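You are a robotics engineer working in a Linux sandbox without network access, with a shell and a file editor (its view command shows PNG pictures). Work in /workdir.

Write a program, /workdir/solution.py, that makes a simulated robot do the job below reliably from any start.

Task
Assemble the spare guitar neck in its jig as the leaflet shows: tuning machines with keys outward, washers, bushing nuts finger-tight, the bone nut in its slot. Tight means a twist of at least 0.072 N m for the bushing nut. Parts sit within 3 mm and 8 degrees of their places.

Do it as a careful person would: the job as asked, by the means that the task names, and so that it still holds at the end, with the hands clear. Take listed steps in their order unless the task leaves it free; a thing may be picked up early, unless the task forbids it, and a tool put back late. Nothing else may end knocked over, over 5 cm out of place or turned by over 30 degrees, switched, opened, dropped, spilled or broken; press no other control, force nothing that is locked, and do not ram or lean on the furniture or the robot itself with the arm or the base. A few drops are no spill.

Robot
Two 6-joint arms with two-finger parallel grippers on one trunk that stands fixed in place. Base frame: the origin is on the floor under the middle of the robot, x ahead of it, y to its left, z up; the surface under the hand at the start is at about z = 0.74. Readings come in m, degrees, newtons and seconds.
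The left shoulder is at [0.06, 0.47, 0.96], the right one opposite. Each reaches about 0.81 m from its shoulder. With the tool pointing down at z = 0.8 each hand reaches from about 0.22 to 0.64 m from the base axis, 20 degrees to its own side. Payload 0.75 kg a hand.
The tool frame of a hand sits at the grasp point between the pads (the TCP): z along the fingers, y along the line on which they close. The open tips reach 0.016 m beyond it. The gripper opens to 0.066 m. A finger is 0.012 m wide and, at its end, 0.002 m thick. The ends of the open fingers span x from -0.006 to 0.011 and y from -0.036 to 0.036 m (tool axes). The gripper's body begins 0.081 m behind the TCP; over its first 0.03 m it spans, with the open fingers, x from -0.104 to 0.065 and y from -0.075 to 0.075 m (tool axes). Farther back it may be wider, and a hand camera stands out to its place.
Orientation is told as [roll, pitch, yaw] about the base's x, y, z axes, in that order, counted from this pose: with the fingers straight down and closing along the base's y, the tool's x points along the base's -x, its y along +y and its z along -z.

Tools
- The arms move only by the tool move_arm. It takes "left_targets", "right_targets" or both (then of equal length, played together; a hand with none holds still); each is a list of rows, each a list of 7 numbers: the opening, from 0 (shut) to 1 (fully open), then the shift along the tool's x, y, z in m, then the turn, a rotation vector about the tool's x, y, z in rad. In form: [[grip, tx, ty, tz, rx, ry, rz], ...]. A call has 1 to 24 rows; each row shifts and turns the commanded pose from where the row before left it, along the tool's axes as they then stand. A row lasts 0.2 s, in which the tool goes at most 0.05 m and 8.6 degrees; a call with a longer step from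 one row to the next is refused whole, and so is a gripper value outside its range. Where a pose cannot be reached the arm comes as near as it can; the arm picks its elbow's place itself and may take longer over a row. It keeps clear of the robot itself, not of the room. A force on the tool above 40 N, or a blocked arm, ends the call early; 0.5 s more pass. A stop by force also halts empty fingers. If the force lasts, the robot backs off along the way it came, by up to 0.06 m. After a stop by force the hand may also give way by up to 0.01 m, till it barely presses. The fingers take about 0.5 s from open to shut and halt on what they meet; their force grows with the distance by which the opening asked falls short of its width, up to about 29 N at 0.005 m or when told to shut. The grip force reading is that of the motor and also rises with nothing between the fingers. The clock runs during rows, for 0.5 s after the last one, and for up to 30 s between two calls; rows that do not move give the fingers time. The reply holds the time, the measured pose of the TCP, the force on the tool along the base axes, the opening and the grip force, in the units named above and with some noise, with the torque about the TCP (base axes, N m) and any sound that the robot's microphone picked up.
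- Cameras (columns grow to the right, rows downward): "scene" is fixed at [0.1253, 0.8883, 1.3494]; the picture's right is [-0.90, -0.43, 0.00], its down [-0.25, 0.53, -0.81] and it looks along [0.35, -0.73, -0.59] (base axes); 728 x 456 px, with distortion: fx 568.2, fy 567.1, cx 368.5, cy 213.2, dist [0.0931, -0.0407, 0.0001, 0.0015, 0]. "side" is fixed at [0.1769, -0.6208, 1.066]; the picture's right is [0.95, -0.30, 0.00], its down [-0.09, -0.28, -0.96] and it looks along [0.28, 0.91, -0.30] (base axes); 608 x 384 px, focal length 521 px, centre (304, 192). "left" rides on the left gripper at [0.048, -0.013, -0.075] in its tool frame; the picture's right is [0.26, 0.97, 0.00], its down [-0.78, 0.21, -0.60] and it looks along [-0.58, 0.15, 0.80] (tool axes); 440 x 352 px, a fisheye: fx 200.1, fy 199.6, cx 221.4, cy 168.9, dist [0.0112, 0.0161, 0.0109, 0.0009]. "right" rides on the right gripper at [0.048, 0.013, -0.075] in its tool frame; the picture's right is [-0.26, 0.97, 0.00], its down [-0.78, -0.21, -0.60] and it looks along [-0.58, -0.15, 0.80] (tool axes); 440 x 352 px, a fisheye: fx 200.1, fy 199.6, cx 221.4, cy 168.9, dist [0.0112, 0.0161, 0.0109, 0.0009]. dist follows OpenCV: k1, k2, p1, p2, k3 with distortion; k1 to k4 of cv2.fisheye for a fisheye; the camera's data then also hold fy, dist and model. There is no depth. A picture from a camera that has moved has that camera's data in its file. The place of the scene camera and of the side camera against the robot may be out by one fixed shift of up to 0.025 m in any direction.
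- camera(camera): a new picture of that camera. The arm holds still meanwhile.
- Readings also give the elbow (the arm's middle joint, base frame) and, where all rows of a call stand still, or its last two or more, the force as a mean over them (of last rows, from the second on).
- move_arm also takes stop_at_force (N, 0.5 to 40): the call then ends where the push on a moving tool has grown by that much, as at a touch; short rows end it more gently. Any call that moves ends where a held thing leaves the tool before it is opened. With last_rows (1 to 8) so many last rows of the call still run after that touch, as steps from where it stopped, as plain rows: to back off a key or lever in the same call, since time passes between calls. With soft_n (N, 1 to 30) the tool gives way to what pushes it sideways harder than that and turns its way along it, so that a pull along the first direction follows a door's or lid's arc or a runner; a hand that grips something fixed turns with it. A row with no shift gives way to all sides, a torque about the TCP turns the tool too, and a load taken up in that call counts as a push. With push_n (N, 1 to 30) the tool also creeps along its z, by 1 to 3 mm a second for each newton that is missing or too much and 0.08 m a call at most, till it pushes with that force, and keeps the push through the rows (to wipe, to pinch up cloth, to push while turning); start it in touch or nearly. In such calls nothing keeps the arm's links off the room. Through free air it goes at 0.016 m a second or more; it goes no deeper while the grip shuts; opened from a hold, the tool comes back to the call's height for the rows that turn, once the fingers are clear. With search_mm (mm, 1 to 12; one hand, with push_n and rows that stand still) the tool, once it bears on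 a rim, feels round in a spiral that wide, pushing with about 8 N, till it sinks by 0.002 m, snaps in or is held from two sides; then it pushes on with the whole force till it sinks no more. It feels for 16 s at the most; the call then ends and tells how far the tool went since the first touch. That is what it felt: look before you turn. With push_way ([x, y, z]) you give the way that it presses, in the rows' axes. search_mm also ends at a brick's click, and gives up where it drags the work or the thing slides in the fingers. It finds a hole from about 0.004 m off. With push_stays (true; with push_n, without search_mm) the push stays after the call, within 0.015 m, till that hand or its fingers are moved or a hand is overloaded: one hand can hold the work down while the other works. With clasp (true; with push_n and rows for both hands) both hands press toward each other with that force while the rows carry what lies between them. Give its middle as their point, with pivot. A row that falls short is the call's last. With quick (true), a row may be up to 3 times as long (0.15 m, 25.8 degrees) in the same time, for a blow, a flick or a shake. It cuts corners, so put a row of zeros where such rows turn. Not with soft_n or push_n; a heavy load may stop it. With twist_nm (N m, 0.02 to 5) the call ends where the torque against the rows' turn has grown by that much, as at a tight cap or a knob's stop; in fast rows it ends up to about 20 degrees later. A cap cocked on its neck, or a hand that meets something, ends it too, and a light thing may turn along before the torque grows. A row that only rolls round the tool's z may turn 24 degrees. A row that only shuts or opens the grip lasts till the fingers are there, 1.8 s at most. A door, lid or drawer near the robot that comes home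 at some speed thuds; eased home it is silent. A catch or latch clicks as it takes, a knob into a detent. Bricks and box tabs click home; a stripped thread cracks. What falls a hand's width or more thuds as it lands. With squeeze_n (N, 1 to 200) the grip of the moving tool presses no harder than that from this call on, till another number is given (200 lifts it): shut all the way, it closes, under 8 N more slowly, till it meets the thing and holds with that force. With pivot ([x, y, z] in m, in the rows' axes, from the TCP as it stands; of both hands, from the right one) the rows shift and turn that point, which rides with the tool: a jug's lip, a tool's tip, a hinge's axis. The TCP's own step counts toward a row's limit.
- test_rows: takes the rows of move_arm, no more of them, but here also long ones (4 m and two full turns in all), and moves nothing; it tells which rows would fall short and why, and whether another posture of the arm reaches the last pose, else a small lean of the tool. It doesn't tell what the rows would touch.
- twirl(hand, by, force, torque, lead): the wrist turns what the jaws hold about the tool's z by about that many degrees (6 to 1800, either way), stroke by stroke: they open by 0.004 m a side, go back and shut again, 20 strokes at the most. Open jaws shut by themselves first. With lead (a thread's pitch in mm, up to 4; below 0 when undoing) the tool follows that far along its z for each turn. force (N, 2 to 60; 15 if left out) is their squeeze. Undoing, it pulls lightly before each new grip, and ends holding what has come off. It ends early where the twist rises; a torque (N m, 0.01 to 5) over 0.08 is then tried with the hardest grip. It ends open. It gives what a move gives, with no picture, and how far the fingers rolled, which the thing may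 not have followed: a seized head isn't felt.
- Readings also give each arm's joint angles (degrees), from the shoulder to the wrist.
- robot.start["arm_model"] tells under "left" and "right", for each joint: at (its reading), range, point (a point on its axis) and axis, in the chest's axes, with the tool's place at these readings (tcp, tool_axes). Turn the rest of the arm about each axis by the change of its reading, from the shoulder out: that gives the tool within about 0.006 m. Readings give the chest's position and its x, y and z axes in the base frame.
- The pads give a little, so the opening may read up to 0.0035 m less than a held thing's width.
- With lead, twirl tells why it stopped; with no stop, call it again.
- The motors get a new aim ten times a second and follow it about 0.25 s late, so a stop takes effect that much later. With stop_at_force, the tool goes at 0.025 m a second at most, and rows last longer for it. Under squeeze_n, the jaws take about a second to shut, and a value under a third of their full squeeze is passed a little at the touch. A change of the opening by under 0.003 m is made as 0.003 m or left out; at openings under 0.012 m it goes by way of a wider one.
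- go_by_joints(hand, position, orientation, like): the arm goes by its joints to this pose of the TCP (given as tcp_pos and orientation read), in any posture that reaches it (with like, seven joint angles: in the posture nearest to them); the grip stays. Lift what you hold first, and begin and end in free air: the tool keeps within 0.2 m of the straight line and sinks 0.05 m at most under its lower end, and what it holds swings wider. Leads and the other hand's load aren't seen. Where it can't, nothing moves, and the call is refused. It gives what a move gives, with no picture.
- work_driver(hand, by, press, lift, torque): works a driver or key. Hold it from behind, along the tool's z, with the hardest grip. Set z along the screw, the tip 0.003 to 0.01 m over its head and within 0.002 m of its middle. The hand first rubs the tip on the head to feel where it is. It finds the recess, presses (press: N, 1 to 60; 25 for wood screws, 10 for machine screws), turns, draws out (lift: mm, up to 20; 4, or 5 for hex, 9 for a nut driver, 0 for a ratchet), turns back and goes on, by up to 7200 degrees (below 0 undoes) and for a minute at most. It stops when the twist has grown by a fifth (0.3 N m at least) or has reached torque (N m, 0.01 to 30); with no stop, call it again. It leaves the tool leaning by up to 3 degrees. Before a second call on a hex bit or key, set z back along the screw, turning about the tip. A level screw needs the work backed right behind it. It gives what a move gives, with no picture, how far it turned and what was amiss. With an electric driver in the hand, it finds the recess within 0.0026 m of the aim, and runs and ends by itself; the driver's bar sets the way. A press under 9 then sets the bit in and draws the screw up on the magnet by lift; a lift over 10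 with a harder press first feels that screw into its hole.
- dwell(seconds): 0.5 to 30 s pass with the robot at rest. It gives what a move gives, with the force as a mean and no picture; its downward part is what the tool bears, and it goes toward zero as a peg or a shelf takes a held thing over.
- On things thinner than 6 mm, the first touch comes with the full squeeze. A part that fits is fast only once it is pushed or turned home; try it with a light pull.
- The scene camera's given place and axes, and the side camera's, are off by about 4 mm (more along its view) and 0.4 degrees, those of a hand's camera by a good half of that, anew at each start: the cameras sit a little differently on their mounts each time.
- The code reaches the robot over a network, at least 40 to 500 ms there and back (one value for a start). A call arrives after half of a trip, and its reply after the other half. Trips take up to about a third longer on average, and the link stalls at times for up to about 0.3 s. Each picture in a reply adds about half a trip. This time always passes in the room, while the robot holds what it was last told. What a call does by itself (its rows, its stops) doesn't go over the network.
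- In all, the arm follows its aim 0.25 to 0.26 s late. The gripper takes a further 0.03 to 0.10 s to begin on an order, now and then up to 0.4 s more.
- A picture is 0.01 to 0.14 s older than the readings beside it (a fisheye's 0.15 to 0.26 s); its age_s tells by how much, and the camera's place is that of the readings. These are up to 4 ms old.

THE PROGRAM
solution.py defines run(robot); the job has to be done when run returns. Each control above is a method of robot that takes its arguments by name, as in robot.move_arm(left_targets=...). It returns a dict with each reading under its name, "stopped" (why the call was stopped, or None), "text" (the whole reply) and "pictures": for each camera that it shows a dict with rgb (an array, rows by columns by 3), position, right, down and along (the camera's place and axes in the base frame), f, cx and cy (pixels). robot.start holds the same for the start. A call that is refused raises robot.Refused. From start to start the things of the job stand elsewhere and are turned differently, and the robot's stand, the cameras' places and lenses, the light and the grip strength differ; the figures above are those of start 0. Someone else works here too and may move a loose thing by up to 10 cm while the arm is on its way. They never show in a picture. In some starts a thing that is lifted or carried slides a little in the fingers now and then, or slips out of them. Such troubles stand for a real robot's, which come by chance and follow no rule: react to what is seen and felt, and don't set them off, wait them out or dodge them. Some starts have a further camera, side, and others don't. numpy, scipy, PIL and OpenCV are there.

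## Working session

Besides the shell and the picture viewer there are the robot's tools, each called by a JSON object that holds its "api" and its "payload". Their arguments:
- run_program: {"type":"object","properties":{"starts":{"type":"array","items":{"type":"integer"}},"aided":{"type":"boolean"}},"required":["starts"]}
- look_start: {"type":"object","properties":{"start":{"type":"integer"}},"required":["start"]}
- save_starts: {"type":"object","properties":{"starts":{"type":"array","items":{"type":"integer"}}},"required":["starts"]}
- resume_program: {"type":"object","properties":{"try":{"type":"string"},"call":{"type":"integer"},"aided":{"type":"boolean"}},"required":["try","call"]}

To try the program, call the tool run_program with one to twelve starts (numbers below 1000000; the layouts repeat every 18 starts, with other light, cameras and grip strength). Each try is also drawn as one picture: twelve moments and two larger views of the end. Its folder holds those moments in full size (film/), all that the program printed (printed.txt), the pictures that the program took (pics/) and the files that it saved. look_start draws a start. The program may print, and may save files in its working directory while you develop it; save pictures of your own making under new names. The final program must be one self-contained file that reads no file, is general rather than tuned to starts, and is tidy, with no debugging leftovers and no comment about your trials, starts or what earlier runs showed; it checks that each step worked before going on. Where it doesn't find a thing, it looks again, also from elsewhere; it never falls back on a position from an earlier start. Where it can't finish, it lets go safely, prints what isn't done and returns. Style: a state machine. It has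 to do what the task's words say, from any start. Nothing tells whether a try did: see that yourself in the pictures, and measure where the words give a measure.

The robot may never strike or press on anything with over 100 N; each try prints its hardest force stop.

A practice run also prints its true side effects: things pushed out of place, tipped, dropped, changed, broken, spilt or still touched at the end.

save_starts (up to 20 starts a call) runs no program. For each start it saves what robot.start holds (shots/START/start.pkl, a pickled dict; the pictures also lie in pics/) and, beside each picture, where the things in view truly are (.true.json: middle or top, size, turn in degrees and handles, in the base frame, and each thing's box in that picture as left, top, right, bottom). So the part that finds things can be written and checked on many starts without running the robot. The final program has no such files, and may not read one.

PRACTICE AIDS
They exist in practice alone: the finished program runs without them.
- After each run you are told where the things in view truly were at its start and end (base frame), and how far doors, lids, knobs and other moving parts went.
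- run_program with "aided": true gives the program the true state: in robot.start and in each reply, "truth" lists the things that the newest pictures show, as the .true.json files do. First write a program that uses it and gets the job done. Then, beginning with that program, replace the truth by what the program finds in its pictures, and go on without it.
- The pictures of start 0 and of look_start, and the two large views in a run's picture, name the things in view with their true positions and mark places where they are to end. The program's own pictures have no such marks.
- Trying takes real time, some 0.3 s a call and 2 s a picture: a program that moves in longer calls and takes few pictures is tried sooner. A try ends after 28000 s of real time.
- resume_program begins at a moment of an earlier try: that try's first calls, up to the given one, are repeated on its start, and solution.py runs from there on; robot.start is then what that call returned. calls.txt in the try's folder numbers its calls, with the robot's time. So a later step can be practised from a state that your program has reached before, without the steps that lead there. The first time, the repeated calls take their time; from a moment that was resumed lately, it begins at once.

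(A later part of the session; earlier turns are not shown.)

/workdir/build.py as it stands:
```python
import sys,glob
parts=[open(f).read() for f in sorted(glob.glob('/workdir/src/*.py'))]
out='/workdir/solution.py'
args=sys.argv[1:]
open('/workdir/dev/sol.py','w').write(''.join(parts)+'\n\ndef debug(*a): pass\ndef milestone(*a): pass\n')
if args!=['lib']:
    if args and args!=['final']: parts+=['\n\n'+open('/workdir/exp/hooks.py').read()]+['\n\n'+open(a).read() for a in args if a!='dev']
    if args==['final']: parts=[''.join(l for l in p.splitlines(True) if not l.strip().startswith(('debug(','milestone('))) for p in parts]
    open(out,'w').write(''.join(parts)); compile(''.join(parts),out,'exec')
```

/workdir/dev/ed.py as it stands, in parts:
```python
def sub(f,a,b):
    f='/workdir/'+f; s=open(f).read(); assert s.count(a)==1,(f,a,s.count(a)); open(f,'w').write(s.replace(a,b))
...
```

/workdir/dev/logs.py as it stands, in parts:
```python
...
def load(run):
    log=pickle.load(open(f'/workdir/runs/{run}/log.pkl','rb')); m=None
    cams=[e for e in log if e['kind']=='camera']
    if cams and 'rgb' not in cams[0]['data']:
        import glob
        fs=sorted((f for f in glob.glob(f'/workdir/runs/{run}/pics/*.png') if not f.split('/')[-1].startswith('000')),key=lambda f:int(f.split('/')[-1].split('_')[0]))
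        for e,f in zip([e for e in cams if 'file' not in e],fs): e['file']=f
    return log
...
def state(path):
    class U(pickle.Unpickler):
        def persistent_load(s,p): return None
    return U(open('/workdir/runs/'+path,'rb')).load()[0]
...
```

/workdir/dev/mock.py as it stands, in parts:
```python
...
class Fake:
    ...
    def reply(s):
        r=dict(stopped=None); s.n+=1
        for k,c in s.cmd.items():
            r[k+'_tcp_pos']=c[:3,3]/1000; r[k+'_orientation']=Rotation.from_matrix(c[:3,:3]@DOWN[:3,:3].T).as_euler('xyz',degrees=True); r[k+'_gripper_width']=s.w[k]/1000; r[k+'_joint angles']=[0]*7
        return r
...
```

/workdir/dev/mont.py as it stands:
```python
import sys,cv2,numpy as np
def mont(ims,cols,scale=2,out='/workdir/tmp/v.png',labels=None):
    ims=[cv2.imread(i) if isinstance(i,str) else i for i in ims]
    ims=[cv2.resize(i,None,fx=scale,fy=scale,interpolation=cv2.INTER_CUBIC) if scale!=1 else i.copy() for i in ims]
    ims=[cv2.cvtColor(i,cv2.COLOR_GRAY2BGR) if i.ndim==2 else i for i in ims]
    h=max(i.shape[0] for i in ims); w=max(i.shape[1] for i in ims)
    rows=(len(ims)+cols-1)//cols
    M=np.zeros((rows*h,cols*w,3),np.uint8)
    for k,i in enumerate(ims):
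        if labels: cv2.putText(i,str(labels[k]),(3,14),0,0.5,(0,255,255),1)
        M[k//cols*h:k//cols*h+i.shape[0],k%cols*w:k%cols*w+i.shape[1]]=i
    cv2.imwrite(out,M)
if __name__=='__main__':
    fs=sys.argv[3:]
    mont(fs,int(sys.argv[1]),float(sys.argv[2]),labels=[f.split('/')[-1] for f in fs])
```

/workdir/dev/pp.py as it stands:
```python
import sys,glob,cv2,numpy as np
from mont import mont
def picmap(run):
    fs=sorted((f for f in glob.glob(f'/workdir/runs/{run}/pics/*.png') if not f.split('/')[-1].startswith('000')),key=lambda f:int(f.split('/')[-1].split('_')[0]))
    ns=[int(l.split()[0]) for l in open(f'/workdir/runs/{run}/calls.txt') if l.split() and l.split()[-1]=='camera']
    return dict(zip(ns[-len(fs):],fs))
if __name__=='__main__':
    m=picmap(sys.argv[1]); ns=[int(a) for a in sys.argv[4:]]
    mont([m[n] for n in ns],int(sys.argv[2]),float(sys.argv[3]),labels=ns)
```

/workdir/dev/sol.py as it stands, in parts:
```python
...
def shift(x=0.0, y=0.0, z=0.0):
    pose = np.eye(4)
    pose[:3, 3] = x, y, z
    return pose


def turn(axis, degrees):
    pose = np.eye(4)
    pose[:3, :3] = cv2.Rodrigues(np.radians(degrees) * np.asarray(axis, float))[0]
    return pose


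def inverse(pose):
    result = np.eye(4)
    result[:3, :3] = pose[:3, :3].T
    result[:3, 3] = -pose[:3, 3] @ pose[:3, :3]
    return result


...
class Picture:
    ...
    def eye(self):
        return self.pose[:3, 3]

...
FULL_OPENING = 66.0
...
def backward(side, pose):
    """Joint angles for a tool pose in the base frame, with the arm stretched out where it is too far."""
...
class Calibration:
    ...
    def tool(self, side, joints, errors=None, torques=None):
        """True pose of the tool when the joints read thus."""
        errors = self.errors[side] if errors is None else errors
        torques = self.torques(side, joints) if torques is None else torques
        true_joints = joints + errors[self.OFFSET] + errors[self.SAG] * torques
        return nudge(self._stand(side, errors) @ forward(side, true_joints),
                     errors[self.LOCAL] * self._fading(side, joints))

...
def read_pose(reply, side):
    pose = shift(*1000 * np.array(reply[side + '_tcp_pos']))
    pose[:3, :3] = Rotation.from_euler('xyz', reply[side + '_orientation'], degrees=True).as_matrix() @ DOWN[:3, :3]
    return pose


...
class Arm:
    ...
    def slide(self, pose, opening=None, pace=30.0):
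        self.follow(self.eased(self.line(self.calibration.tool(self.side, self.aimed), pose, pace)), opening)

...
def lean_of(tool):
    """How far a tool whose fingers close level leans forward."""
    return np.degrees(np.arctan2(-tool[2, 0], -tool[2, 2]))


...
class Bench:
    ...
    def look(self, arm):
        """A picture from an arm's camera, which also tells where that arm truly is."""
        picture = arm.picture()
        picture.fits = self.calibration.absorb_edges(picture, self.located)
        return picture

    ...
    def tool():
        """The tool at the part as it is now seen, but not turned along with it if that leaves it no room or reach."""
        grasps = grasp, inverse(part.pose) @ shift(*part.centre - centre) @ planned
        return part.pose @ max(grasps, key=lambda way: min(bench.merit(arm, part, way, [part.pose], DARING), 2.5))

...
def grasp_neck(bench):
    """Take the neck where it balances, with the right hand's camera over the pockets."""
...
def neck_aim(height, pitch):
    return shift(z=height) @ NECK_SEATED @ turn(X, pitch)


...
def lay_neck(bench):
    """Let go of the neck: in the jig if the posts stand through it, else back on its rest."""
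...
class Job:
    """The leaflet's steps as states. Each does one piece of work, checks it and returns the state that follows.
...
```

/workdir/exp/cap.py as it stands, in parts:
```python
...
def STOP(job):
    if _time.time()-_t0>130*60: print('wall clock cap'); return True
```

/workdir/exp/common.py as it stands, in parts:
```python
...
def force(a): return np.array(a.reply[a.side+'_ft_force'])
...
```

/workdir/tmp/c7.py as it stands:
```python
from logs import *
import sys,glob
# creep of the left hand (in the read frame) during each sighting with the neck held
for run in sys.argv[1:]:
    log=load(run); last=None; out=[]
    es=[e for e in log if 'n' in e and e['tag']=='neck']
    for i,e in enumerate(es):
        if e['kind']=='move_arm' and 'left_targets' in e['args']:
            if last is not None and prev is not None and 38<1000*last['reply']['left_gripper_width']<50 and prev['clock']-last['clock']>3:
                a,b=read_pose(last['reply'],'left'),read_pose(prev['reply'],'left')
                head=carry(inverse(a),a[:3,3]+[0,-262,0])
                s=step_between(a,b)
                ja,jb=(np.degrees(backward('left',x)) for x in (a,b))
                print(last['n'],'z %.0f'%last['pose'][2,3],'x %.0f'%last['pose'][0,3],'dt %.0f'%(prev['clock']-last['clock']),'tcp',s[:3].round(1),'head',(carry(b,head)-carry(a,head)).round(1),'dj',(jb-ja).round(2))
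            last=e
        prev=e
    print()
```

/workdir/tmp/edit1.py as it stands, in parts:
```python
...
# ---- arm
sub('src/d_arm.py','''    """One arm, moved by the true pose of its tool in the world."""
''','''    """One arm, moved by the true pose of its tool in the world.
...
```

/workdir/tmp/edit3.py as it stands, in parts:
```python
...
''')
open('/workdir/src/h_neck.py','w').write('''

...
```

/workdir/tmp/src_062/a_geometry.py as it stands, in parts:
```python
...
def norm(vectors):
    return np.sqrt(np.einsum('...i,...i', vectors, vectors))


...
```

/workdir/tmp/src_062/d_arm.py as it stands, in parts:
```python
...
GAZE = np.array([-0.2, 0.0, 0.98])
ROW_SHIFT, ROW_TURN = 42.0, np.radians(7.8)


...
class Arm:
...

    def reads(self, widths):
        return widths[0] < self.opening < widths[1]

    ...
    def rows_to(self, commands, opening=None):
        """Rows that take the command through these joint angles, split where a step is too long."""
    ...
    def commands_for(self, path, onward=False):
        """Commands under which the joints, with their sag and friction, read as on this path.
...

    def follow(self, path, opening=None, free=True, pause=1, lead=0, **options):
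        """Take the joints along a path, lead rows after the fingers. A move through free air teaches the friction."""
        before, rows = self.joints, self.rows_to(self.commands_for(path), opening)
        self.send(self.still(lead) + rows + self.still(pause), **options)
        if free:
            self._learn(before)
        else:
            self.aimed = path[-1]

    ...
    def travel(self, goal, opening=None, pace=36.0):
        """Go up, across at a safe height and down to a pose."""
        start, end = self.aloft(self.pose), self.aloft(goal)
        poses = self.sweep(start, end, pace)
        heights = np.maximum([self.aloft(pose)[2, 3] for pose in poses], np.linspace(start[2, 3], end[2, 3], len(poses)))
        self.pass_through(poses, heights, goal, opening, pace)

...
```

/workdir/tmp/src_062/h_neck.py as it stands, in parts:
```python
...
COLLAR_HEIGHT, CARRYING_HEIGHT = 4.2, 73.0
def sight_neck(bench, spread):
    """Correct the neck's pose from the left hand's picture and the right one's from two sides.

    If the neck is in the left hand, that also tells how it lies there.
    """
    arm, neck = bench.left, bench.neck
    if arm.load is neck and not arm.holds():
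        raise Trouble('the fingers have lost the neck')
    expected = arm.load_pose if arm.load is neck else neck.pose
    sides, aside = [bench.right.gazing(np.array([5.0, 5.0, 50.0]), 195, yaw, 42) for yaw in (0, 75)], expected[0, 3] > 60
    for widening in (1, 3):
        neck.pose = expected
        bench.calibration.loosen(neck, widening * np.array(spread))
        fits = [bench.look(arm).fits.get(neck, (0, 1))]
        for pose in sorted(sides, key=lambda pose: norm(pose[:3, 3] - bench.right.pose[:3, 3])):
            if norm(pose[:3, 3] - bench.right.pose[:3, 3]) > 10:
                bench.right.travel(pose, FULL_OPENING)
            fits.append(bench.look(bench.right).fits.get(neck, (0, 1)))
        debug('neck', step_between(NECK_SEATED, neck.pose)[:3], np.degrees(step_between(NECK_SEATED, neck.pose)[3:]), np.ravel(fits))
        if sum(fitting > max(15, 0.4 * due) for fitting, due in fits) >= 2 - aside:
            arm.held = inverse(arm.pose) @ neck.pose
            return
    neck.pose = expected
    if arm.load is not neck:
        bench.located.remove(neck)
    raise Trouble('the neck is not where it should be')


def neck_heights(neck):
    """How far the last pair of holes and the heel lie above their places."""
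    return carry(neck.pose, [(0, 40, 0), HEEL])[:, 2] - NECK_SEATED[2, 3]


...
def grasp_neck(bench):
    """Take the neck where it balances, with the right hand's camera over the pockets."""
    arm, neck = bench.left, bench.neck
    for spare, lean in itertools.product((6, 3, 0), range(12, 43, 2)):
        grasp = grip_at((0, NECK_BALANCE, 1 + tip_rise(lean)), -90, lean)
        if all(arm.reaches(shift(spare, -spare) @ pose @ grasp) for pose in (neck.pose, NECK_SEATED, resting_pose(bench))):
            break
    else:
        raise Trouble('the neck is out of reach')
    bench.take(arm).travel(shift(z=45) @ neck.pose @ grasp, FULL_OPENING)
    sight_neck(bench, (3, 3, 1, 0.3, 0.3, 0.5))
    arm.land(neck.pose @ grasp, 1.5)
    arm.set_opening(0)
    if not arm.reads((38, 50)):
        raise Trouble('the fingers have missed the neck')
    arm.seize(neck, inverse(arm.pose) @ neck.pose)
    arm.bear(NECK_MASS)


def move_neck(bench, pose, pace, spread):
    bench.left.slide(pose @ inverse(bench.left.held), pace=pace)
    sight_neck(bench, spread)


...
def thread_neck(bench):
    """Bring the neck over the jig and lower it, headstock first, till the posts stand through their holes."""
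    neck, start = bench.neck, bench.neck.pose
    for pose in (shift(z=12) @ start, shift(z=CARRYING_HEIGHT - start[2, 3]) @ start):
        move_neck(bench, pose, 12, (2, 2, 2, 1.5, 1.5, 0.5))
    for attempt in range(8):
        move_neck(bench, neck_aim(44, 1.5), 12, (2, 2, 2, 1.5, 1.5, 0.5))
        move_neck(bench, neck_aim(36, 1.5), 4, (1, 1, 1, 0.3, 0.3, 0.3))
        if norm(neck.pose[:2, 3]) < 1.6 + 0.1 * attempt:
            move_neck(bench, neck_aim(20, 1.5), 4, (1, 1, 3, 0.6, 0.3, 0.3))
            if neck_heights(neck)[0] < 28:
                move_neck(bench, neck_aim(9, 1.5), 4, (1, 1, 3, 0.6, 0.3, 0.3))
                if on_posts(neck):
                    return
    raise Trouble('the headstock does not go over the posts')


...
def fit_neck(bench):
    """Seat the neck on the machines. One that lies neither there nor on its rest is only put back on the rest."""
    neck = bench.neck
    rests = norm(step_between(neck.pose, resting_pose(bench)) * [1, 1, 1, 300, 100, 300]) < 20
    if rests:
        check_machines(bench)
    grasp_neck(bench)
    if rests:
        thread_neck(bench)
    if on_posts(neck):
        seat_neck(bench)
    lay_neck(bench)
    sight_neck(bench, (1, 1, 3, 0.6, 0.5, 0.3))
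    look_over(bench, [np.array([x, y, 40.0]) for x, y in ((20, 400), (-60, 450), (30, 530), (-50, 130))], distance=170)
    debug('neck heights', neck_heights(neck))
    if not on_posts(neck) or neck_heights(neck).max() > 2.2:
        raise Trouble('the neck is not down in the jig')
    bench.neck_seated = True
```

```bash
cd /workdir && sed -i "s/^        prev=e/        if 'left_tcp_pos' in e['reply']: prev=e/" tmp/c7.py && dev/py tmp/c7.py 062_start361 062_start365 062_start371 062_start364; dev/py - <<'E'
from logs import *
log=load('062_start365')
for e in log:
    if 'n' in e and 481-8<=e['n']<=488: print(e['n'],e['kind'],e.get('side'),e['clock'],[k for k in e['reply']][:5])
E
```

```text
458 z 49 x 115 dt 9 tcp [2. 0. 4.] head [2.3 0.  4.7] dj [ 0.05 -0.22 -0.3  -0.01  0.03 -0.03]
464 z 87 x 115 dt 9 tcp [ 0.9 -1.1  4.2] head [ 0.3 -1.1  4.9] dj [-0.07 -0.34 -0.09 -0.02 -0.02  0.07]
470 z 99 x -1 dt 10 tcp [-0.6 -1.2  1.5] head [-1.2 -1.2  1.6] dj [-0.17 -0.24  0.13  0.04 -0.08 -0.03]
477 z 91 x -2 dt 9 tcp [-0.9  1.1 -2. ] head [-0.5  1.1 -2.6] dj [ 0.07  0.12  0.18  0.03 -0.02 -0.04]
483 z 74 x -2 dt 9 tcp [-1.1  0.5 -2. ] head [-1.   0.5 -2.1] dj [ 0.03  0.11  0.25 -0.12 -0.15  0.12]
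489 z 64 x -2 dt 9 tcp [ 0.8 -1.   0. ] head [ 0. -1.  0.] dj [-0.08  0.16 -0.3   0.04  0.07  0.04]
495 z 59 x 2 dt 9 tcp [-1.  -0.5 -1.6] head [-1.3 -0.5 -1.7] dj [-0.08  0.16  0.05 -0.07 -0.02  0.04]
501 z 59 x 1 dt 9 tcp [0.9 0.4 1.7] head [0.7 0.4 1.8] dj [ 0.07 -0.16 -0.07  0.07  0.07  0.04]
507 z 57 x 0 dt 9 tcp [-0.3  0.4 -1.2] head [-0.4  0.4 -1.7] dj [ 0.    0.12  0.02  0.09 -0.02 -0.01]
513 z 55 x -1 dt 10 tcp [ 0.7 -0.6  0.2] head [-0.1 -0.6 -0.2] dj [-0.07  0.1  -0.25  0.17  0.09 -0.03]

463 z 48 x 116 dt 8 tcp [ 1.1 -0.1  3. ] head [ 1.7 -0.1  4. ] dj [ 0.08 -0.26 -0.07 -0.08  0.05 -0.05]
469 z 88 x 116 dt 8 tcp [ 0.7 -1.1  3.5] head [ 0.5 -1.1  4.5] dj [-0.05 -0.24 -0.21 -0.03  0.09 -0.01]
475 z 96 x -1 dt 9 tcp [-0.9 -0.1  1. ] head [-0.8 -0.1  1. ] dj [-0.1  -0.25  0.23  0.06 -0.08 -0.14]
482 z 89 x -1 dt 8 tcp [-1.   0.5 -1.8] head [-1.1  0.5 -2.8] dj [-0.05  0.15  0.11  0.06  0.01 -0.05]
488 z 97 x -1 dt 8 tcp [ 1.2 -1.6  3.2] head [ 0.5 -1.6  4.7] dj [-0.05 -0.24 -0.24 -0.01  0.    0.1 ]
494 z 91 x -1 dt 8 tcp [-1.3  0.4 -2.1] head [-1.4  0.4 -2.6] dj [-0.05  0.12  0.24 -0.06 -0.14  0.03]
500 z 99 x -0 dt 8 tcp [ 1.4 -1.5  3. ] head [ 1.2 -1.5  4. ] dj [-0.06 -0.18 -0.32  0.09  0.05 -0.07]
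506 z 91 x -1 dt 8 tcp [-0.6  1.2 -1.8] head [-0.3  1.2 -2.3] dj [ 0.11  0.14  0.15 -0.12  0.03  0.1 ]
512 z 102 x 0 dt 8 tcp [ 0.8 -0.1  2. ] head [ 0.9 -0.1  3. ] dj [ 0.07 -0.23 -0.01 -0.06 -0.03  0.07]
518 z 92 x -1 dt 9 tcp [-1.5  0.7 -2.3] head [-1.7  0.7 -3.3] dj [-0.04  0.16  0.21 -0.02 -0.01  0.01]
525 z 75 x -1 dt 8 tcp [-0.7  1.2 -1.9] head [-0.4  1.2 -2.4] dj [ 0.07  0.1   0.24 -0.06 -0.12  0.04]
531 z 65 x 1 dt 8 tcp [-1.   0.8 -2.2] head [-1.2  0.8 -2.7] dj [ 0.04  0.2   0.13 -0.12 -0.01  0.15]
537 z 54 x -1 dt 9 tcp [-0.4  0.  -0.6] head [-0.9  0.  -0.6] dj [-0.    0.07  0.01 -0.08  0.02  0.15]
543 z 55 x -0 dt 8 tcp [ 0.1  0.  -0.6] head [ 0.1  0.  -1.1] dj [-0.    0.15 -0.16  0.04  0.15 -0.03]
549 z 55 x -0 dt 8 tcp [ 1.1 -0.3 -0.2] head [ 1.6 -0.3 -0.2] dj [ 0.06  0.19 -0.31  0.01  0.12 -0.06]
555 z 55 x -1 dt 8 tcp [ 0.5 -0.5  0. ] head [ 0.5 -0.5  0. ] dj [-0.03  0.07 -0.14  0.07 -0.01 -0.07]
561 z 55 x 1 dt 10 tcp [ 0.5  0.3 -0.7] head [ 0.5  0.3 -0.7] dj [ 0.09  0.15 -0.13 -0.07  0.06  0.13]

396 z 52 x 117 dt 8 tcp [1.2 0.9 2.4] head [1.2 0.9 2.4] dj [ 0.1  -0.01 -0.45  0.08  0.3  -0.04]
402 z 86 x 116 dt 9 tcp [ 1.  -0.5  5.3] head [ 1.1 -0.5  6.2] dj [-0.   -0.53  0.08 -0.08 -0.04  0.01]
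409 z 97 x -2 dt 8 tcp [-0.6 -0.3  1. ] head [-0.9 -0.3  1. ] dj [-0.06 -0.21  0.17  0.02 -0.05  0.01]
415 z 89 x -3 dt 8 tcp [ 0.7 -1.  -0.4] head [ 0.6 -1.  -0.4] dj [-0.11  0.11 -0.13  0.01 -0.19 -0.02]
421 z 97 x -3 dt 8 tcp [1.5 0.1 3.4] head [2.  0.1 3.8] dj [ 0.04 -0.36 -0.06  0.04 -0.08 -0.06]
427 z 92 x 0 dt 8 tcp [-0.2 -0.5 -0.8] head [-0.4 -0.5 -0.8] dj [-0.05  0.13 -0.07 -0.03  0.02 -0.01]
433 z 76 x -1 dt 8 tcp [-1.2  1.1 -2.1] head [-0.9  1.1 -2.1] dj [ 0.11  0.1   0.29 -0.15 -0.07  0.17]
439 z 62 x -2 dt 8 tcp [-0.6  0.2 -1.7] head [-0.1  0.2 -1.2] dj [ 0.05  0.15  0.14 -0.25 -0.11  0.14]
445 z 56 x 0 dt 9 tcp [-0.2 -0.5 -0.8] head [-0.9 -0.5 -0.8] dj [-0.07  0.08  0.03 -0.04 -0.14  0.19]
452 z 56 x -1 dt 8 tcp [0.1 0.7 1.3] head [0.3 0.7 1.3] dj [ 0.07 -0.22  0.13  0.04  0.01  0.  ]
458 z 55 x -1 dt 8 tcp [ 0.9  0.1 -0.4] head [ 0.9  0.1 -0.4] dj [ 0.05  0.18 -0.25  0.03  0.09 -0.  ]
464 z 58 x -0 dt 8 tcp [ 0.5 -0.7  1.9] head [ 0.4 -0.7  2.4] dj [-0.05 -0.19 -0.05 -0.03  0.02 -0.01]
470 z 55 x -1 dt 8 tcp [ 0.7  0.4 -0.2] head [ 0.9  0.4 -0.2] dj [ 0.06  0.05 -0.06  0.01 -0.07  0.04]

428 z 50 x 117 dt 8 tcp [ 0.6 -0.2  6.4] head [ 0.4 -0.2  6.9] dj [ 0.03 -0.18 -0.86  0.03  1.02 -0.43]
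434 z 87 x 115 dt 7 tcp [ 0.8 -0.4  5.8] head [ 0.7 -0.4  4.8] dj [-0.11 -0.36 -0.48  0.37  0.43 -0.38]
440 z 97 x -2 dt 8 tcp [-0.9 -0.3  1.1] head [-1.2 -0.3  1.1] dj [-0.08 -0.27  0.25  0.02 -0.07  0.  ]
447 z 88 x -3 dt 8 tcp [-1.  -0.4 -1.4] head [-1.4 -0.4 -1.8] dj [-0.09  0.12  0.06  0.04  0.01 -0.03]
453 z 94 x -4 dt 8 tcp [ 1.4 -1.1  3.6] head [ 1.3 -1.1  4.4] dj [-0.05 -0.26 -0.26 -0.02  0.1  -0.06]
459 z 89 x -2 dt 8 tcp [-0.9  0.  -1.7] head [-0.8  0.  -2.1] dj [-0.04  0.12  0.13  0.02 -0.07 -0.04]
465 z 96 x -3 dt 8 tcp [ 2.  -0.2  3.3] head [ 2.3 -0.2  4.1] dj [ 0.07 -0.2  -0.3  -0.03  0.09 -0.03]
471 z 92 x 0 dt 8 tcp [ 0.5 -0.4  0.2] head [ 0.7 -0.4  0.2] dj [-0.04  0.03 -0.09  0.04 -0.06 -0.09]
477 z 76 x -1 dt 8 tcp [-1.   0.9 -2. ] head [-0.6  0.9 -2.4] dj [ 0.06  0.13  0.18 -0.02 -0.02  0.01]
483 z 64 x -2 dt 9 tcp [-0.1  0.5 -1.4] head [ 0.6  0.5 -1.4] dj [ 0.06  0.12  0.09 -0.09 -0.14  0.01]
490 z 55 x 0 dt 8 tcp [-1.  -0.4 -1.4] head [-1.4 -0.4 -1.3] dj [-0.05  0.13  0.08 -0.1   0.    0.1 ]
496 z 55 x 1 dt 8 tcp [-0.4  0.  -0.7] head [-0.1  0.  -0.7] dj [-0.01  0.05  0.07 -0.05 -0.04 -0.02]
537 z 56 x 0 dt 9 tcp [ 1.2 -1.   2.6] head [ 0.7 -1.   2.5] dj [-0.13 -0.25 -0.11  0.19 -0.11 -0.1 ]
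544 z 59 x 1 dt 8 tcp [-0.5  0.3  1.7] head [0.4 0.3 1.8] dj [ 0.05 -0.18 -0.04  0.05  0.4  -0.34]
550 z 55 x 1 dt 8 tcp [-0.2 -0.1 -0.8] head [ 0.1 -0.1 -1.2] dj [-0.04  0.1  -0.04  0.1   0.01 -0.18]

473 move_arm right 796.0 ['stopped', 'clock', 'left_tcp_pos', 'left_orientation', 'left_ft_force']
474 camera right 796.0 ['stopped', 'taken']
475 move_arm left 799.7 ['stopped', 'clock', 'left_tcp_pos', 'left_orientation', 'left_ft_force']
476 camera left 799.7 ['stopped', 'taken']
477 camera right 799.7 ['stopped', 'taken']
478 go_by_joints right 801.0 ['stopped', 'clock', 'left_tcp_pos', 'left_orientation', 'left_ft_force']
479 move_arm None 806.5 ['stopped', 'clock', 'left_tcp_pos', 'left_orientation', 'left_ft_force']
480 move_arm right 808.9 ['stopped', 'clock', 'left_tcp_pos', 'left_orientation', 'left_ft_force']
481 camera right 808.9 ['stopped', 'taken']
482 move_arm left 810.9 ['stopped', 'clock', 'left_tcp_pos', 'left_orientation', 'left_ft_force']
483 camera left 810.9 ['stopped', 'taken']
484 camera right 810.9 ['stopped', 'taken']
485 move_arm None 816.8 ['stopped', 'clock', 'left_tcp_pos', 'left_orientation', 'left_ft_force']
486 move_arm right 819.2 ['stopped', 'clock', 'left_tcp_pos', 'left_orientation', 'left_ft_force']
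487 camera right 819.2 ['stopped', 'taken']
488 move_arm left 821.0 ['stopped', 'clock', 'left_tcp_pos', 'left_orientation', 'left_ft_force']
```

```bash
cd /workdir && cat > tmp/c8.py <<'E'
from logs import *
import sys,glob
for run in sorted(glob.glob('/workdir/runs/062_*')):
    run=run.split('/')[-1]; log=load(run); out=[]
    for e in log:
        if 'n' in e and e['tag']=='neck' and e['kind']=='move_arm' and e.get('side')=='left' and 38<1000*e['reply']['left_gripper_width']<50:
            T=e['pose']; F=e['reply']['left_ft_force']
            out.append('el %.0f/%.0f F %.0f roll %.1f'%(np.degrees(e['joints'][2]),np.degrees(backward('left',e['command'])[2]),norm(np.array(F)),np.degrees(np.arcsin(T[0,2])))+(' STOP' if e['reply']['stopped'] else ''))
            if len(out)==1: lean=lean_of(T)
            if len(out)==4: break
    print(run[-3:],'lean %.0f'%lean,' | '.join(out))
E
dev/py tmp/c8.py; grep -n "def grip_at" -A8 src/*.py; grep -n "def tip_rise" -A4 src/*.py;  grep -n "def pointing" -A4 src/*.py; grep -n "def nudge" -A8 src/a_geometry.py
```

```text
361 lean 24 el 39/38 F 19 roll 0.1 | el 38/38 F 9 roll -0.5 | el 39/38 F 12 roll 0.4 | el 84/84 F 14 roll -1.3
364 lean 24 el 39/38 F 18 roll -0.1 | el 39/38 F 27 roll 0.2 | el 39/37 F 10 roll -0.0 | el 86/85 F 15 roll -0.5
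365 lean 12 el 52/52 F 11 roll -0.2 | el 52/51 F 11 roll -0.5 | el 51/50 F 12 roll 0.3 | el 86/86 F 16 roll -0.9
366 lean 28 el 37/36 F 17 roll -0.0 | el 37/36 F 13 roll -0.4 | el 36/35 F 16 roll 0.2 | el 86/86 F 14 roll 0.1
368 lean 20 el 40/40 F 9 roll -0.1 | el 40/39 F 13 roll -0.4 | el 39/38 F 10 roll -0.5 | el 83/83 F 16 roll -0.5
369 lean 24 el 39/38 F 10 roll -0.2 | el 38/38 F 12 roll -0.2 | el 35/35 F 11 roll -0.8 | el 85/85 F 16 roll 0.0
371 lean 28 el 34/33 F 15 roll 0.0 | el 34/33 F 13 roll 0.3 | el 31/31 F 15 roll -0.4 | el 85/85 F 17 roll 0.1
372 lean 28 el 41/39 F 7 roll -0.0 | el 42/41 F 14 roll -0.9 | el 31/30 F 21 roll -3.1
373 lean 14 el 38/37 F 15 roll -0.4 | el 37/36 F 20 roll -0.3 | el 36/35 F 30 roll -2.2 | el 39/38 F 18 roll -0.4
374 lean 30 el 37/37 F 4 roll -0.3 | el 37/37 F 17 roll -1.4 | el 35/34 F 11 roll -1.4 | el 85/85 F 16 roll -0.8
376 lean 14 el 39/39 F 10 roll -0.1 | el 38/38 F 26 roll -0.3 | el 37/36 F 10 roll -0.2 | el 80/80 F 17 roll -0.4
377 lean 26 el 39/39 F 18 roll -0.1 | el 39/38 F 16 roll -0.6 | el 37/36 F 9 roll -0.7 | el 86/86 F 16 roll -0.1
src/e_parts.py:133:def grip_at(point, yaw, lean):
src/e_parts.py-134-    """The tool with the middle of its fingertips at a point."""
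src/e_parts.py-135-    return shift(*point) @ pointing(yaw, lean) @ shift(*-TIP)
src/e_parts.py-136-
src/e_parts.py-137-
src/e_parts.py-138-def tip_rise(lean):
src/e_parts.py-139-    """How far the middle of a leaning fingertip lies above its lower corner."""
src/e_parts.py-140-    return (TIP_X[1] - TIP_X[0]) / 2 * abs(np.sin(np.radians(lean)))
src/e_parts.py-141-
src/e_parts.py:138:def tip_rise(lean):
src/e_parts.py-139-    """How far the middle of a leaning fingertip lies above its lower corner."""
src/e_parts.py-140-    return (TIP_X[1] - TIP_X[0]) / 2 * abs(np.sin(np.radians(lean)))
src/e_parts.py-141-
src/e_parts.py-142-
src/a_geometry.py:84:def pointing(yaw, lean):
src/a_geometry.py-85-    """A tool that points down and, by lean degrees, toward yaw. The fingers close across that way."""
src/a_geometry.py-86-    return turn(Z, yaw) @ turn(Y, 180 - lean)
src/a_geometry.py-87-
src/a_geometry.py-88-
55:def nudge(pose, step):
56-    """Shift a pose and turn it about its own origin; the six numbers are along the outer axes."""
57-    result = pose.copy()
58-    result[:3, :3] = cv2.Rodrigues(np.asarray(step[3:], float))[0] @ pose[:3, :3]
59-    result[:3, 3] += step[:3]
60-    return result
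61-
62-
63-def step_between(start, end):
```

```bash
cd /workdir && cat dev/ed.py && cat > tmp/edit7.py <<'E'
from ed import *
sub('src/d_arm.py','ROW_SHIFT, ROW_TURN = 42.0, np.radians(7.8)\n','ROW_SHIFT, ROW_TURN, ELBOW_PACE = 42.0, np.radians(7.8), 0.07\n')
sub('src/d_arm.py','''    def reads(self, widths):
''','''    def creep(self, reply):
        """How the tool has crept on between its last move and a later reply."""
        return self.calibration.tool(self.side, backward(self.side, read_pose(reply, self.side))) @ inverse(self.pose)

    def reads(self, widths):
''')
sub('src/d_arm.py','''    def follow(self, path, opening=None, free=True, pause=1, lead=0, **options):
        """Take the joints along a path, lead rows after the fingers. A move through free air teaches the friction."""
        before, rows = self.joints, self.rows_to(self.commands_for(path), opening)
''','''    def slowed(self, path):
        """The path in shorter steps, the straighter the elbow is: there the joints' drag reads as a great force."""
        steps = [self.aimed]
        for joints in path:
            count = int(abs(joints[2] - steps[-1][2]) / (ELBOW_PACE * min(joints[2], steps[-1][2]) ** 3)) + 1
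            steps += list(np.linspace(steps[-1], joints, count + 1)[1:])
        return steps[1:]

    def follow(self, path, opening=None, free=True, pause=1, lead=0, **options):
        """Take the joints along a path, lead rows after the fingers. A move through free air teaches the friction."""
        path = self.slowed(path) if self.calibration.loads[self.side] else path
        before, rows = self.joints, self.rows_to(self.commands_for(path), opening)
''')
sub('src/h_neck.py','''    expected = arm.load_pose if arm.load is neck else neck.pose
''','''    expected, crept = arm.load_pose if arm.load is neck else neck.pose, np.eye(4)
''')
sub('src/h_neck.py','''                bench.right.travel(pose, FULL_OPENING)
            fits.append(bench.look(bench.right).fits.get(neck, (0, 1)))
''','''                bench.right.travel(pose, FULL_OPENING)
                crept = arm.creep(bench.right.reply) if arm.load is neck else crept
            neck.pose = crept @ neck.pose
            fits.append(bench.look(bench.right).fits.get(neck, (0, 1)))
            neck.pose = inverse(crept) @ neck.pose
''')
sub('src/h_neck.py','''    If the neck is in the left hand, that also tells how it lies there.
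''','''    If the neck is in the left hand, that also tells how it lies there; meanwhile it creeps on with that hand.
''')
sub('src/h_neck.py','range(12, 43, 2)','range(28, 43, 2)')
sub('src/h_neck.py','''    """Bring the neck over the jig and lower it, headstock first, till the posts stand through their holes."""
    neck, start = bench.neck, bench.neck.pose
    for pose in (shift(z=12) @ start, shift(z=CARRYING_HEIGHT - start[2, 3]) @ start):
        move_neck(bench, pose, 12, (2, 2, 2, 1.5, 1.5, 0.5))
''','''    """Bring the neck over the jig and lower it, headstock first, till the posts stand through their holes.

    As it is lifted, it is rolled a little toward the robot, which lets the elbow bend.
    """
    neck, start = bench.neck, bench.neck.pose
    for rise, roll in ((12, -2), (CARRYING_HEIGHT - start[2, 3], -5)):
        move_neck(bench, shift(z=rise) @ start @ turn(Y, roll), 12, (2, 2, 2, 1.5, 1.5, 0.5))
''')
sub('src/h_neck.py','''neck_heights(neck).max() > 2.2:''','''(neck_heights(neck) > (2.2, 5)).any():''')
E
dev/py tmp/edit7.py && grep -n "NECK_SEATED\b.*=\|REST_TOP.*=\|^def make_rest" -A1 src/b_kit.py | head -20; sed -n '/^def make_neck/,/^def make_rest/p' src/b_kit.py; sed -n '/^def make_rest/,/^def /p' src/b_kit.py
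```

```text
def sub(f,a,b):
    f='/workdir/'+f; s=open(f).read(); assert s.count(a)==1,(f,a,s.count(a)); open(f,'w').write(s.replace(a,b))
def between(f,a,b,new):
    f='/workdir/'+f; s=open(f).read(); i=s.index(a); j=s.index(b,i+1) if b else len(s); open(f,'w').write(s[:i]+new+s[j:])
12:REST_TOP = 22.0
13-HEAD_THICKNESS = 12.8
14:NECK_SEATED = shift(z=31.0)
15-SLOT, SLOT_FLOOR, LIP_TOP, FRETBOARD_TOP = (95.0, 100.3), 18.7, 21.9, 23.5
--
109:def make_rest():
110-    return Body([Prism(rectangle(-33, 33, 60, 87), 0, REST_TOP, 'felt'),
def make_neck():
    """The neck's origin lies under the headstock, in the middle of its six holes."""
    half = [(25.5, -83.4), (38.2, -66.2), (38.8, -15), (37.3, 57.8), (21.8, 89.8)]
    head = Prism([(0, -90.2)] + half + [(-x, y) for x, y in half[::-1]], 0, HEAD_THICKNESS, 'maple', 'tb')
    fretboard = [(21, SLOT[1]), (27.7, 570.7), (-27.7, 570.7), (-21, SLOT[1])]
    shaft = [(21, 89.8)] + fretboard[1:3] + [(-21, 89.8)]
    return Body([head, Prism(fretboard, SLOT_FLOOR, FRETBOARD_TOP, 'rosewood', 't'), Prism(shaft, 6, SLOT_FLOOR, 'maple'),
                 Prism(rectangle(-21, 21, 91.5, SLOT[0]), SLOT_FLOOR, LIP_TOP, 'rosewood')])


def make_rest():
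def make_rest():
    return Body([Prism(rectangle(-33, 33, 60, 87), 0, REST_TOP, 'felt'),
                 Prism(rectangle(-33, 33, 510, 540), 0, REST_TOP, 'felt'),
                 Prism(rectangle(-21, 21, 85, 515), 0, 6, 'plank')])


def clearance(points, room, bodies, floor=-np.inf):
```

```bash
cd /workdir && cat > exp/carry.py <<'E'
import time as _time
def experiment(robot):
    t0=_time.time(); job=Job(robot); bench=job.bench
    while job.state.__name__!='machines': job.state=job.state()
    arm,neck=bench.left,bench.neck
    def tell(tag): print(tag,'elbow %.0f'%np.degrees(arm.joints[2]),'F',arm.reply['left_ft_force'],'neck',neck.pose[:3,3].round(1),'t %.0f'%(_time.time()-t0))
    grasp_neck(bench); tell('grasp'); start=neck.pose
    for rise, roll in ((12, -2), (CARRYING_HEIGHT - start[2, 3], -5)):
        move_neck(bench, shift(z=rise) @ start @ turn(Y, roll), 12, (2, 2, 2, 1.5, 1.5, 0.5)); tell('lift')
    far=arm.pose
    move_neck(bench, neck_aim(44, 1.5), 12, (2, 2, 2, 1.5, 1.5, 0.5)); tell('over')
    move_neck(bench, neck_aim(36, 1.5), 4, (1, 1, 1, 0.3, 0.3, 0.3)); tell('low')
    home=shift(z=10)@far
    arm.slide(shift(z=20)@arm.pose,pace=12); arm.slide(home,pace=12); tell('back')
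    for elbow in (36,31,27,24):
        if _time.time()-t0>420: break
        dx=next(d for d in np.arange(0,120,0.25) if np.degrees(bench.calibration.joints('left',shift(d)@home)[2])<elbow)
        out=[bench.calibration.joints('left',shift(d)@home) for d in np.linspace(0,dx,12)]
        try:
            arm.follow(out); tell('out')
            arm.follow(out[::-1]); tell('in')
        except Stopped as e:
            tell('STOP at target %d'%elbow); print(str(e)[:100]); break
    try: lay_neck(bench)
    except Trouble as e: print(e)
E
python3 build.py exp/carry.py
```

```text
(no output)
```

{"api": "run_program", "payload": {"starts": [372,373,376,371]}}

```text
start 372: the program ran to its end; ended at 233 s after 116 calls; force stops 2, the hardest at 40 N; side effects: nk neck is still touched; picture: runs/063_start372/film.png
truly, at the start (base frame, m): guitar neck middle [0.633, 0.215, 0.775], turned -90.0 degrees; tuning machine middle [0.349, 0.547, 0.76], turned -159.0 degrees; washer middle [0.406, 0.128, 0.749], turned -99.0 degrees; tuning machine middle [0.378, 0.429, 0.76], turned 170.0 degrees; washer middle [0.384, 0.093, 0.749], turned -99.0 degrees; tuning machine middle [0.427, 0.509, 0.76], turned -51.0 degrees; washer middle [0.378, 0.042, 0.749], turned -64.0 degrees; tuning machine middle [0.418, 0.276, 0.76], turned -39.0 degrees; washer middle [0.391, 0.008, 0.753], turned -97.0 degrees; tuning machine middle [0.339, 0.342, 0.76], turned -32.0 degrees; washer middle [0.403, -0.029, 0.757], turned -90.0 degrees; tuning machine middle [0.462, 0.11, 0.76], turned -180.0 degrees; washer middle [0.377, -0.068, 0.749], turned -59.0 degrees; bone nut middle [0.383, -0.103, 0.76], turned -90.0 degrees; bushing nut middle [0.589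, 0.363, 0.746], turned 70.0 degrees; bushing nut middle [0.421, 0.192, 0.746], turned 21.0 degrees
truly, at the end (base frame, m): guitar neck middle [0.636, 0.222, 0.798], turned -90.0 degrees; tuning machine middle [0.349, 0.547, 0.76], turned -159.0 degrees; washer middle [0.406, 0.128, 0.749], turned -99.0 degrees; tuning machine middle [0.378, 0.429, 0.76], turned 170.0 degrees; washer middle [0.384, 0.093, 0.749], turned -99.0 degrees; tuning machine middle [0.427, 0.509, 0.76], turned -51.0 degrees; washer middle [0.378, 0.042, 0.749], turned -64.0 degrees; tuning machine middle [0.418, 0.276, 0.76], turned -39.0 degrees; washer middle [0.391, 0.008, 0.753], turned -97.0 degrees; tuning machine middle [0.339, 0.342, 0.76], turned -32.0 degrees; washer middle [0.403, -0.029, 0.757], turned -90.0 degrees; tuning machine middle [0.462, 0.11, 0.76], turned -180.0 degrees; washer middle [0.377, -0.068, 0.749], turned -59.0 degrees; bone nut middle [0.383, -0.103, 0.76], turned -90.0 degrees; bushing nut middle [0.589, 0.363, 0.746], turned 70.0 degrees; bushing nut middle [0.421, 0.192, 0.746], turned 21.0 degrees
grasp elbow 40 F [-9.8, 1.9, 3.1] neck [116.3  -0.1  21.9] t 210
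lift elbow 46 F [6.6, -2.5, -10.0] neck [112.9  -1.4  28.8] t 216
lift elbow 51 F [20.3, -5.1, -10.0] neck [113.1   1.6  65.4] t 222
over elbow 86 F [12.4, -4.2, -8.7] neck [-2.6  0.7 70.1] t 229
low elbow 87 F [2.7, -0.5, -2.5] neck [-3.1  0.7 60.5] t 235
back elbow 50 F [-17.3, 4.1, -3.4] neck [-3.1  0.7 60.5] t 238
out elbow 35 F [-20.7, 4.1, -3.9] neck [-3.1  0.7 60.5] t 240
in elbow 50 F [20.7, -4.4, -8.8] neck [-3.1  0.7 60.5] t 241
out elbow 31 F [-21.6, 4.1, -3.4] neck [-3.1  0.7 60.5] t 244
in elbow 51 F [19.9, -4.4, -9.1] neck [-3.1  0.7 60.5] t 246
out elbow 27 F [-19.2, 4.1, -3.3] neck [-3.1  0.7 60.5] t 250
STOP at target 27 elbow 31 F [8.5, -2.3, -5.7] neck [-3.1  0.7 60.5] t 252
stopped in row 10 (left hand): the force on the tool passed its limit at 40 N (the readings are from
stopped in row 7 (left hand): the force on the tool passed its limit at 40 N (the readings are from after the stop); the commanded pose is now the measured one

start 373: the program ran to its end; ended at 247 s after 119 calls; force stops 1, the hardest at 40 N; side effects: none; picture: runs/063_start373/film.png
truly, at the start (base frame, m): guitar neck middle [0.583, 0.115, 0.775], turned -90.0 degrees; tuning machine middle [0.34, 0.323, 0.76], turned 84.0 degrees; washer middle [0.364, 0.018, 0.753], turned -84.0 degrees; tuning machine middle [0.319, 0.394, 0.76], turned -53.0 degrees; washer middle [0.353, -0.021, 0.757], turned -90.0 degrees; tuning machine middle [0.293, 0.243, 0.76], turned -87.0 degrees; washer middle [0.326, -0.056, 0.749], turned -107.0 degrees; tuning machine middle [0.406, 0.277, 0.76], turned 163.0 degrees; washer middle [0.353, -0.093, 0.757], turned -90.0 degrees; tuning machine middle [0.314, 0.139, 0.76], turned 100.0 degrees; washer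 middle [0.353, -0.129, 0.757], turned -90.0 degrees; tuning machine middle [0.401, -0.141, 0.76], turned 131.0 degrees; washer middle [0.327, -0.167, 0.749], turned -91.0 degrees; bone nut middle [0.333, -0.203, 0.76], turned -90.0 degrees; bushing nut middle [0.535, 0.158, 0.746], turned 179.0 degrees; bushing nut middle [0.395, 0.044, 0.746], turned -138.0 degrees
truly, at the end (base frame, m): guitar neck middle [0.583, 0.115, 0.775], turned -90.0 degrees; tuning machine middle [0.34, 0.323, 0.76], turned 84.0 degrees; washer middle [0.364, 0.018, 0.753], turned -84.0 degrees; tuning machine middle [0.319, 0.394, 0.76], turned -53.0 degrees; washer middle [0.353, -0.021, 0.757], turned -90.0 degrees; tuning machine middle [0.293, 0.243, 0.76], turned -87.0 degrees; washer middle [0.326, -0.056, 0.749], turned -107.0 degrees; tuning machine middle [0.406, 0.277, 0.76], turned 163.0 degrees; washer middle [0.353, -0.093, 0.757], turned -90.0 degrees; tuning machine middle [0.314, 0.139, 0.76], turned 100.0 degrees; washer middle [0.353, -0.129, 0.757], turned -90.0 degrees; tuning machine middle [0.401, -0.141, 0.76], turned 131.0 degrees; washer middle [0.327, -0.167, 0.749], turned -91.0 degrees; bone nut middle [0.333, -0.203, 0.76], turned -90.0 degrees; bushing nut middle [0.535, 0.158, 0.746], turned 179.0 degrees; bushing nut middle [0.395, 0.044, 0.746], turned -138.0 degrees
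grasp elbow 52 F [0.4, -1.8, 3.2] neck [116.2  -0.4  21.8] t 216
lift elbow 55 F [14.0, -7.5, -11.0] neck [113.8   2.   23.7] t 223
lift elbow 59 F [17.1, -7.9, -10.0] neck [115.1   0.9  65.9] t 229
over elbow 89 F [11.0, -5.6, -10.3] neck [-0.3  1.8 69.7] t 237
low elbow 90 F [1.0, -1.0, -0.9] neck [-0.3  1.6 61. ] t 244
back elbow 59 F [-14.6, 6.6, -3.3] neck [-0.3  1.6 61. ] t 247
out elbow 36 F [-0.7, -0.5, -3.1] neck [-0.3  1.6 61. ] t 249
in elbow 60 F [17.4, -8.6, -9.4] neck [-0.3  1.6 61. ] t 252
out elbow 32 F [-20.4, 9.1, -3.8] neck [-0.3  1.6 61. ] t 255
STOP at target 31 elbow 34 F [-16.1, 7.5, -5.1] neck [-0.3  1.6 61. ] t 257
stopped in row 9 (left hand): the force on the tool passed its limit at 40 N (the readings are from

start 376: the program ran to its end; ended at 208 s after 112 calls; force stops 2, the hardest at 40 N; side effects: nk neck is still touched; picture: runs/063_start376/film.png
truly, at the start (base frame, m): guitar neck middle [0.583, 0.115, 0.775], turned -90.0 degrees; tuning machine middle [0.326, 0.403, 0.76], turned -12.0 degrees; washer middle [0.335, 0.013, 0.749], turned -100.0 degrees; tuning machine middle [0.337, 0.337, 0.76], turned -141.0 degrees; washer middle [0.333, -0.022, 0.749], turned -91.0 degrees; tuning machine middle [0.341, 0.28, 0.76], turned -81.0 degrees; washer middle [0.321, -0.079, 0.749], turned -101.0 degrees; tuning machine middle [0.321, 0.218, 0.76], turned -111.0 degrees; washer middle [0.353, -0.093, 0.757], turned -90.0 degrees; tuning machine middle [0.4, 0.366, 0.76], turned 122.0 degrees; washer middle [0.364, -0.13, 0.753], turned -96.0 degrees; tuning machine middle [0.372, 0.14, 0.76], turned -118.0 degrees; washer middle [0.323, -0.169, 0.749], turned -96.0 degrees; bone nut middle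 [0.333, -0.203, 0.76], turned -90.0 degrees; bushing nut middle [0.347, 0.048, 0.754], turned -90.0 degrees; bushing nut middle [0.412, -0.075, 0.746], turned -26.0 degrees
truly, at the end (base frame, m): guitar neck middle [0.605, 0.125, 0.801], turned -90.0 degrees; tuning machine middle [0.326, 0.403, 0.76], turned -12.0 degrees; washer middle [0.335, 0.013, 0.749], turned -100.0 degrees; tuning machine middle [0.337, 0.337, 0.76], turned -141.0 degrees; washer middle [0.333, -0.022, 0.749], turned -91.0 degrees; tuning machine middle [0.341, 0.28, 0.76], turned -81.0 degrees; washer middle [0.321, -0.079, 0.749], turned -101.0 degrees; tuning machine middle [0.321, 0.218, 0.76], turned -111.0 degrees; washer middle [0.353, -0.093, 0.757], turned -90.0 degrees; tuning machine middle [0.4, 0.366, 0.76], turned 122.0 degrees; washer middle [0.364, -0.13, 0.753], turned -96.0 degrees; tuning machine middle [0.372, 0.14, 0.76], turned -118.0 degrees; washer middle [0.323, -0.169, 0.749], turned -96.0 degrees; bone nut middle [0.333, -0.203, 0.76], turned -90.0 degrees; bushing nut middle [0.347, 0.048, 0.754], turned -90.0 degrees; bushing nut middle [0.412, -0.075, 0.746], turned -26.0 degrees
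grasp elbow 53 F [-9.0, 3.5, 3.7] neck [115.9   0.6  21.6] t 217
lift elbow 56 F [17.3, -6.9, -11.2] neck [113.    3.   24.8] t 224
lift elbow 61 F [15.1, -6.3, -10.5] neck [111.8  -0.2  64.7] t 230
over elbow 89 F [10.9, -5.7, -9.9] neck [-3.3  1.3 72.8] t 237
low elbow 90 F [-0.7, 0.7, -2.8] neck [-5.1  0.8 61.2] t 244
back elbow 60 F [-14.8, 5.9, -3.5] neck [-5.1  0.8 61.2] t 246
out elbow 37 F [-19.1, 7.7, -3.9] neck [-5.1  0.8 61.2] t 249
STOP at target 36 elbow 39 F [-13.8, 5.9, -4.9] neck [-5.1  0.8 61.2] t 250
stopped in row 7 (left hand): the force on the tool passed its limit at 40 N (the readings are from 
stopped in row 3 (left hand): the force on the tool passed its limit at 40 N (the readings are from after the stop); the commanded pose is now the measured one

start 371: the program ran to its end; ended at 285 s after 125 calls; force stops 0; side effects: none; picture: runs/063_start371/film.png
truly, at the start (base frame, m): guitar neck middle [0.633, 0.215, 0.775], turned -90.0 degrees; tuning machine middle [0.408, 0.401, 0.76], turned 125.0 degrees; washer middle [0.374, 0.122, 0.749], turned -97.0 degrees; tuning machine middle [0.406, 0.533, 0.76], turned -68.0 degrees; washer middle [0.403, 0.079, 0.757], turned -90.0 degrees; tuning machine middle [0.453, 0.106, 0.76], turned -131.0 degrees; washer middle [0.374, 0.045, 0.749], turned -98.0 degrees; tuning machine middle [0.448, 0.315, 0.76], turned -88.0 degrees; washer middle [0.403, 0.007, 0.757], turned -90.0 degrees; tuning machine middle [0.342, 0.329, 0.76], turned 19.0 degrees; washer middle [0.38, -0.025, 0.749], turned -95.0 degrees; tuning machine middle [0.35, 0.212, 0.76], turned 92.0 degrees; washer middle [0.417, -0.065, 0.749], turned -86.0 degrees; bone nut middle [0.383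, -0.103, 0.76], turned -90.0 degrees; bushing nut middle [0.59, 0.294, 0.746], turned -108.0 degrees; bushing nut middle [0.327, 0.172, 0.746], turned 99.0 degrees
truly, at the end (base frame, m): guitar neck middle [0.632, 0.216, 0.775], turned -91.0 degrees; tuning machine middle [0.408, 0.401, 0.76], turned 125.0 degrees; washer middle [0.374, 0.122, 0.749], turned -97.0 degrees; tuning machine middle [0.406, 0.533, 0.76], turned -68.0 degrees; washer middle [0.403, 0.079, 0.757], turned -90.0 degrees; tuning machine middle [0.453, 0.106, 0.76], turned -131.0 degrees; washer middle [0.374, 0.045, 0.749], turned -98.0 degrees; tuning machine middle [0.448, 0.315, 0.76], turned -88.0 degrees; washer middle [0.403, 0.007, 0.757], turned -90.0 degrees; tuning machine middle [0.342, 0.329, 0.76], turned 19.0 degrees; washer middle [0.38, -0.025, 0.749], turned -95.0 degrees; tuning machine middle [0.35, 0.212, 0.76], turned 92.0 degrees; washer middle [0.417, -0.065, 0.749], turned -86.0 degrees; bone nut middle [0.383, -0.103, 0.76], turned -90.0 degrees; bushing nut middle [0.59, 0.294, 0.746], turned -108.0 degrees; bushing nut middle [0.327, 0.172, 0.746], turned 99.0 degrees
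grasp elbow 35 F [4.9, -1.0, 3.5] neck [116.1  -0.   21.9] t 210
lift elbow 41 F [20.9, -5.6, -11.1] neck [112.2   1.5  25.3] t 217
lift elbow 46 F [19.6, -4.0, -9.4] neck [115.1   2.   64.3] t 224
over elbow 84 F [12.6, -2.4, -9.4] neck [-3.4  1.4 72.9] t 231
low elbow 85 F [9.8, -3.2, -7.4] neck [ 1.5  0.2 65.1] t 238
back elbow 45 F [-14.0, 2.9, -4.2] neck [ 1.5  0.2 65.1] t 241
out elbow 36 F [-20.6, 5.0, -4.7] neck [ 1.5  0.2 65.1] t 243
in elbow 46 F [22.6, -4.9, -8.7] neck [ 1.5  0.2 65.1] t 244
out elbow 29 F [-21.7, 5.2, -4.3] neck [ 1.5  0.2 65.1] t 247
in elbow 46 F [23.2, -4.2, -9.7] neck [ 1.5  0.2 65.1] t 249
out elbow 27 F [-20.7, 5.6, -3.7] neck [ 1.5  0.2 65.1] t 253
in elbow 45 F [22.7, -6.3, -9.0] neck [ 1.5  0.2 65.1] t 256
out elbow 22 F [-12.6, 3.0, -4.1] neck [ 1.5  0.2 65.1] t 260
in elbow 45 F [23.4, -4.3, -8.6] neck [ 1.5  0.2 65.1] t 266
```

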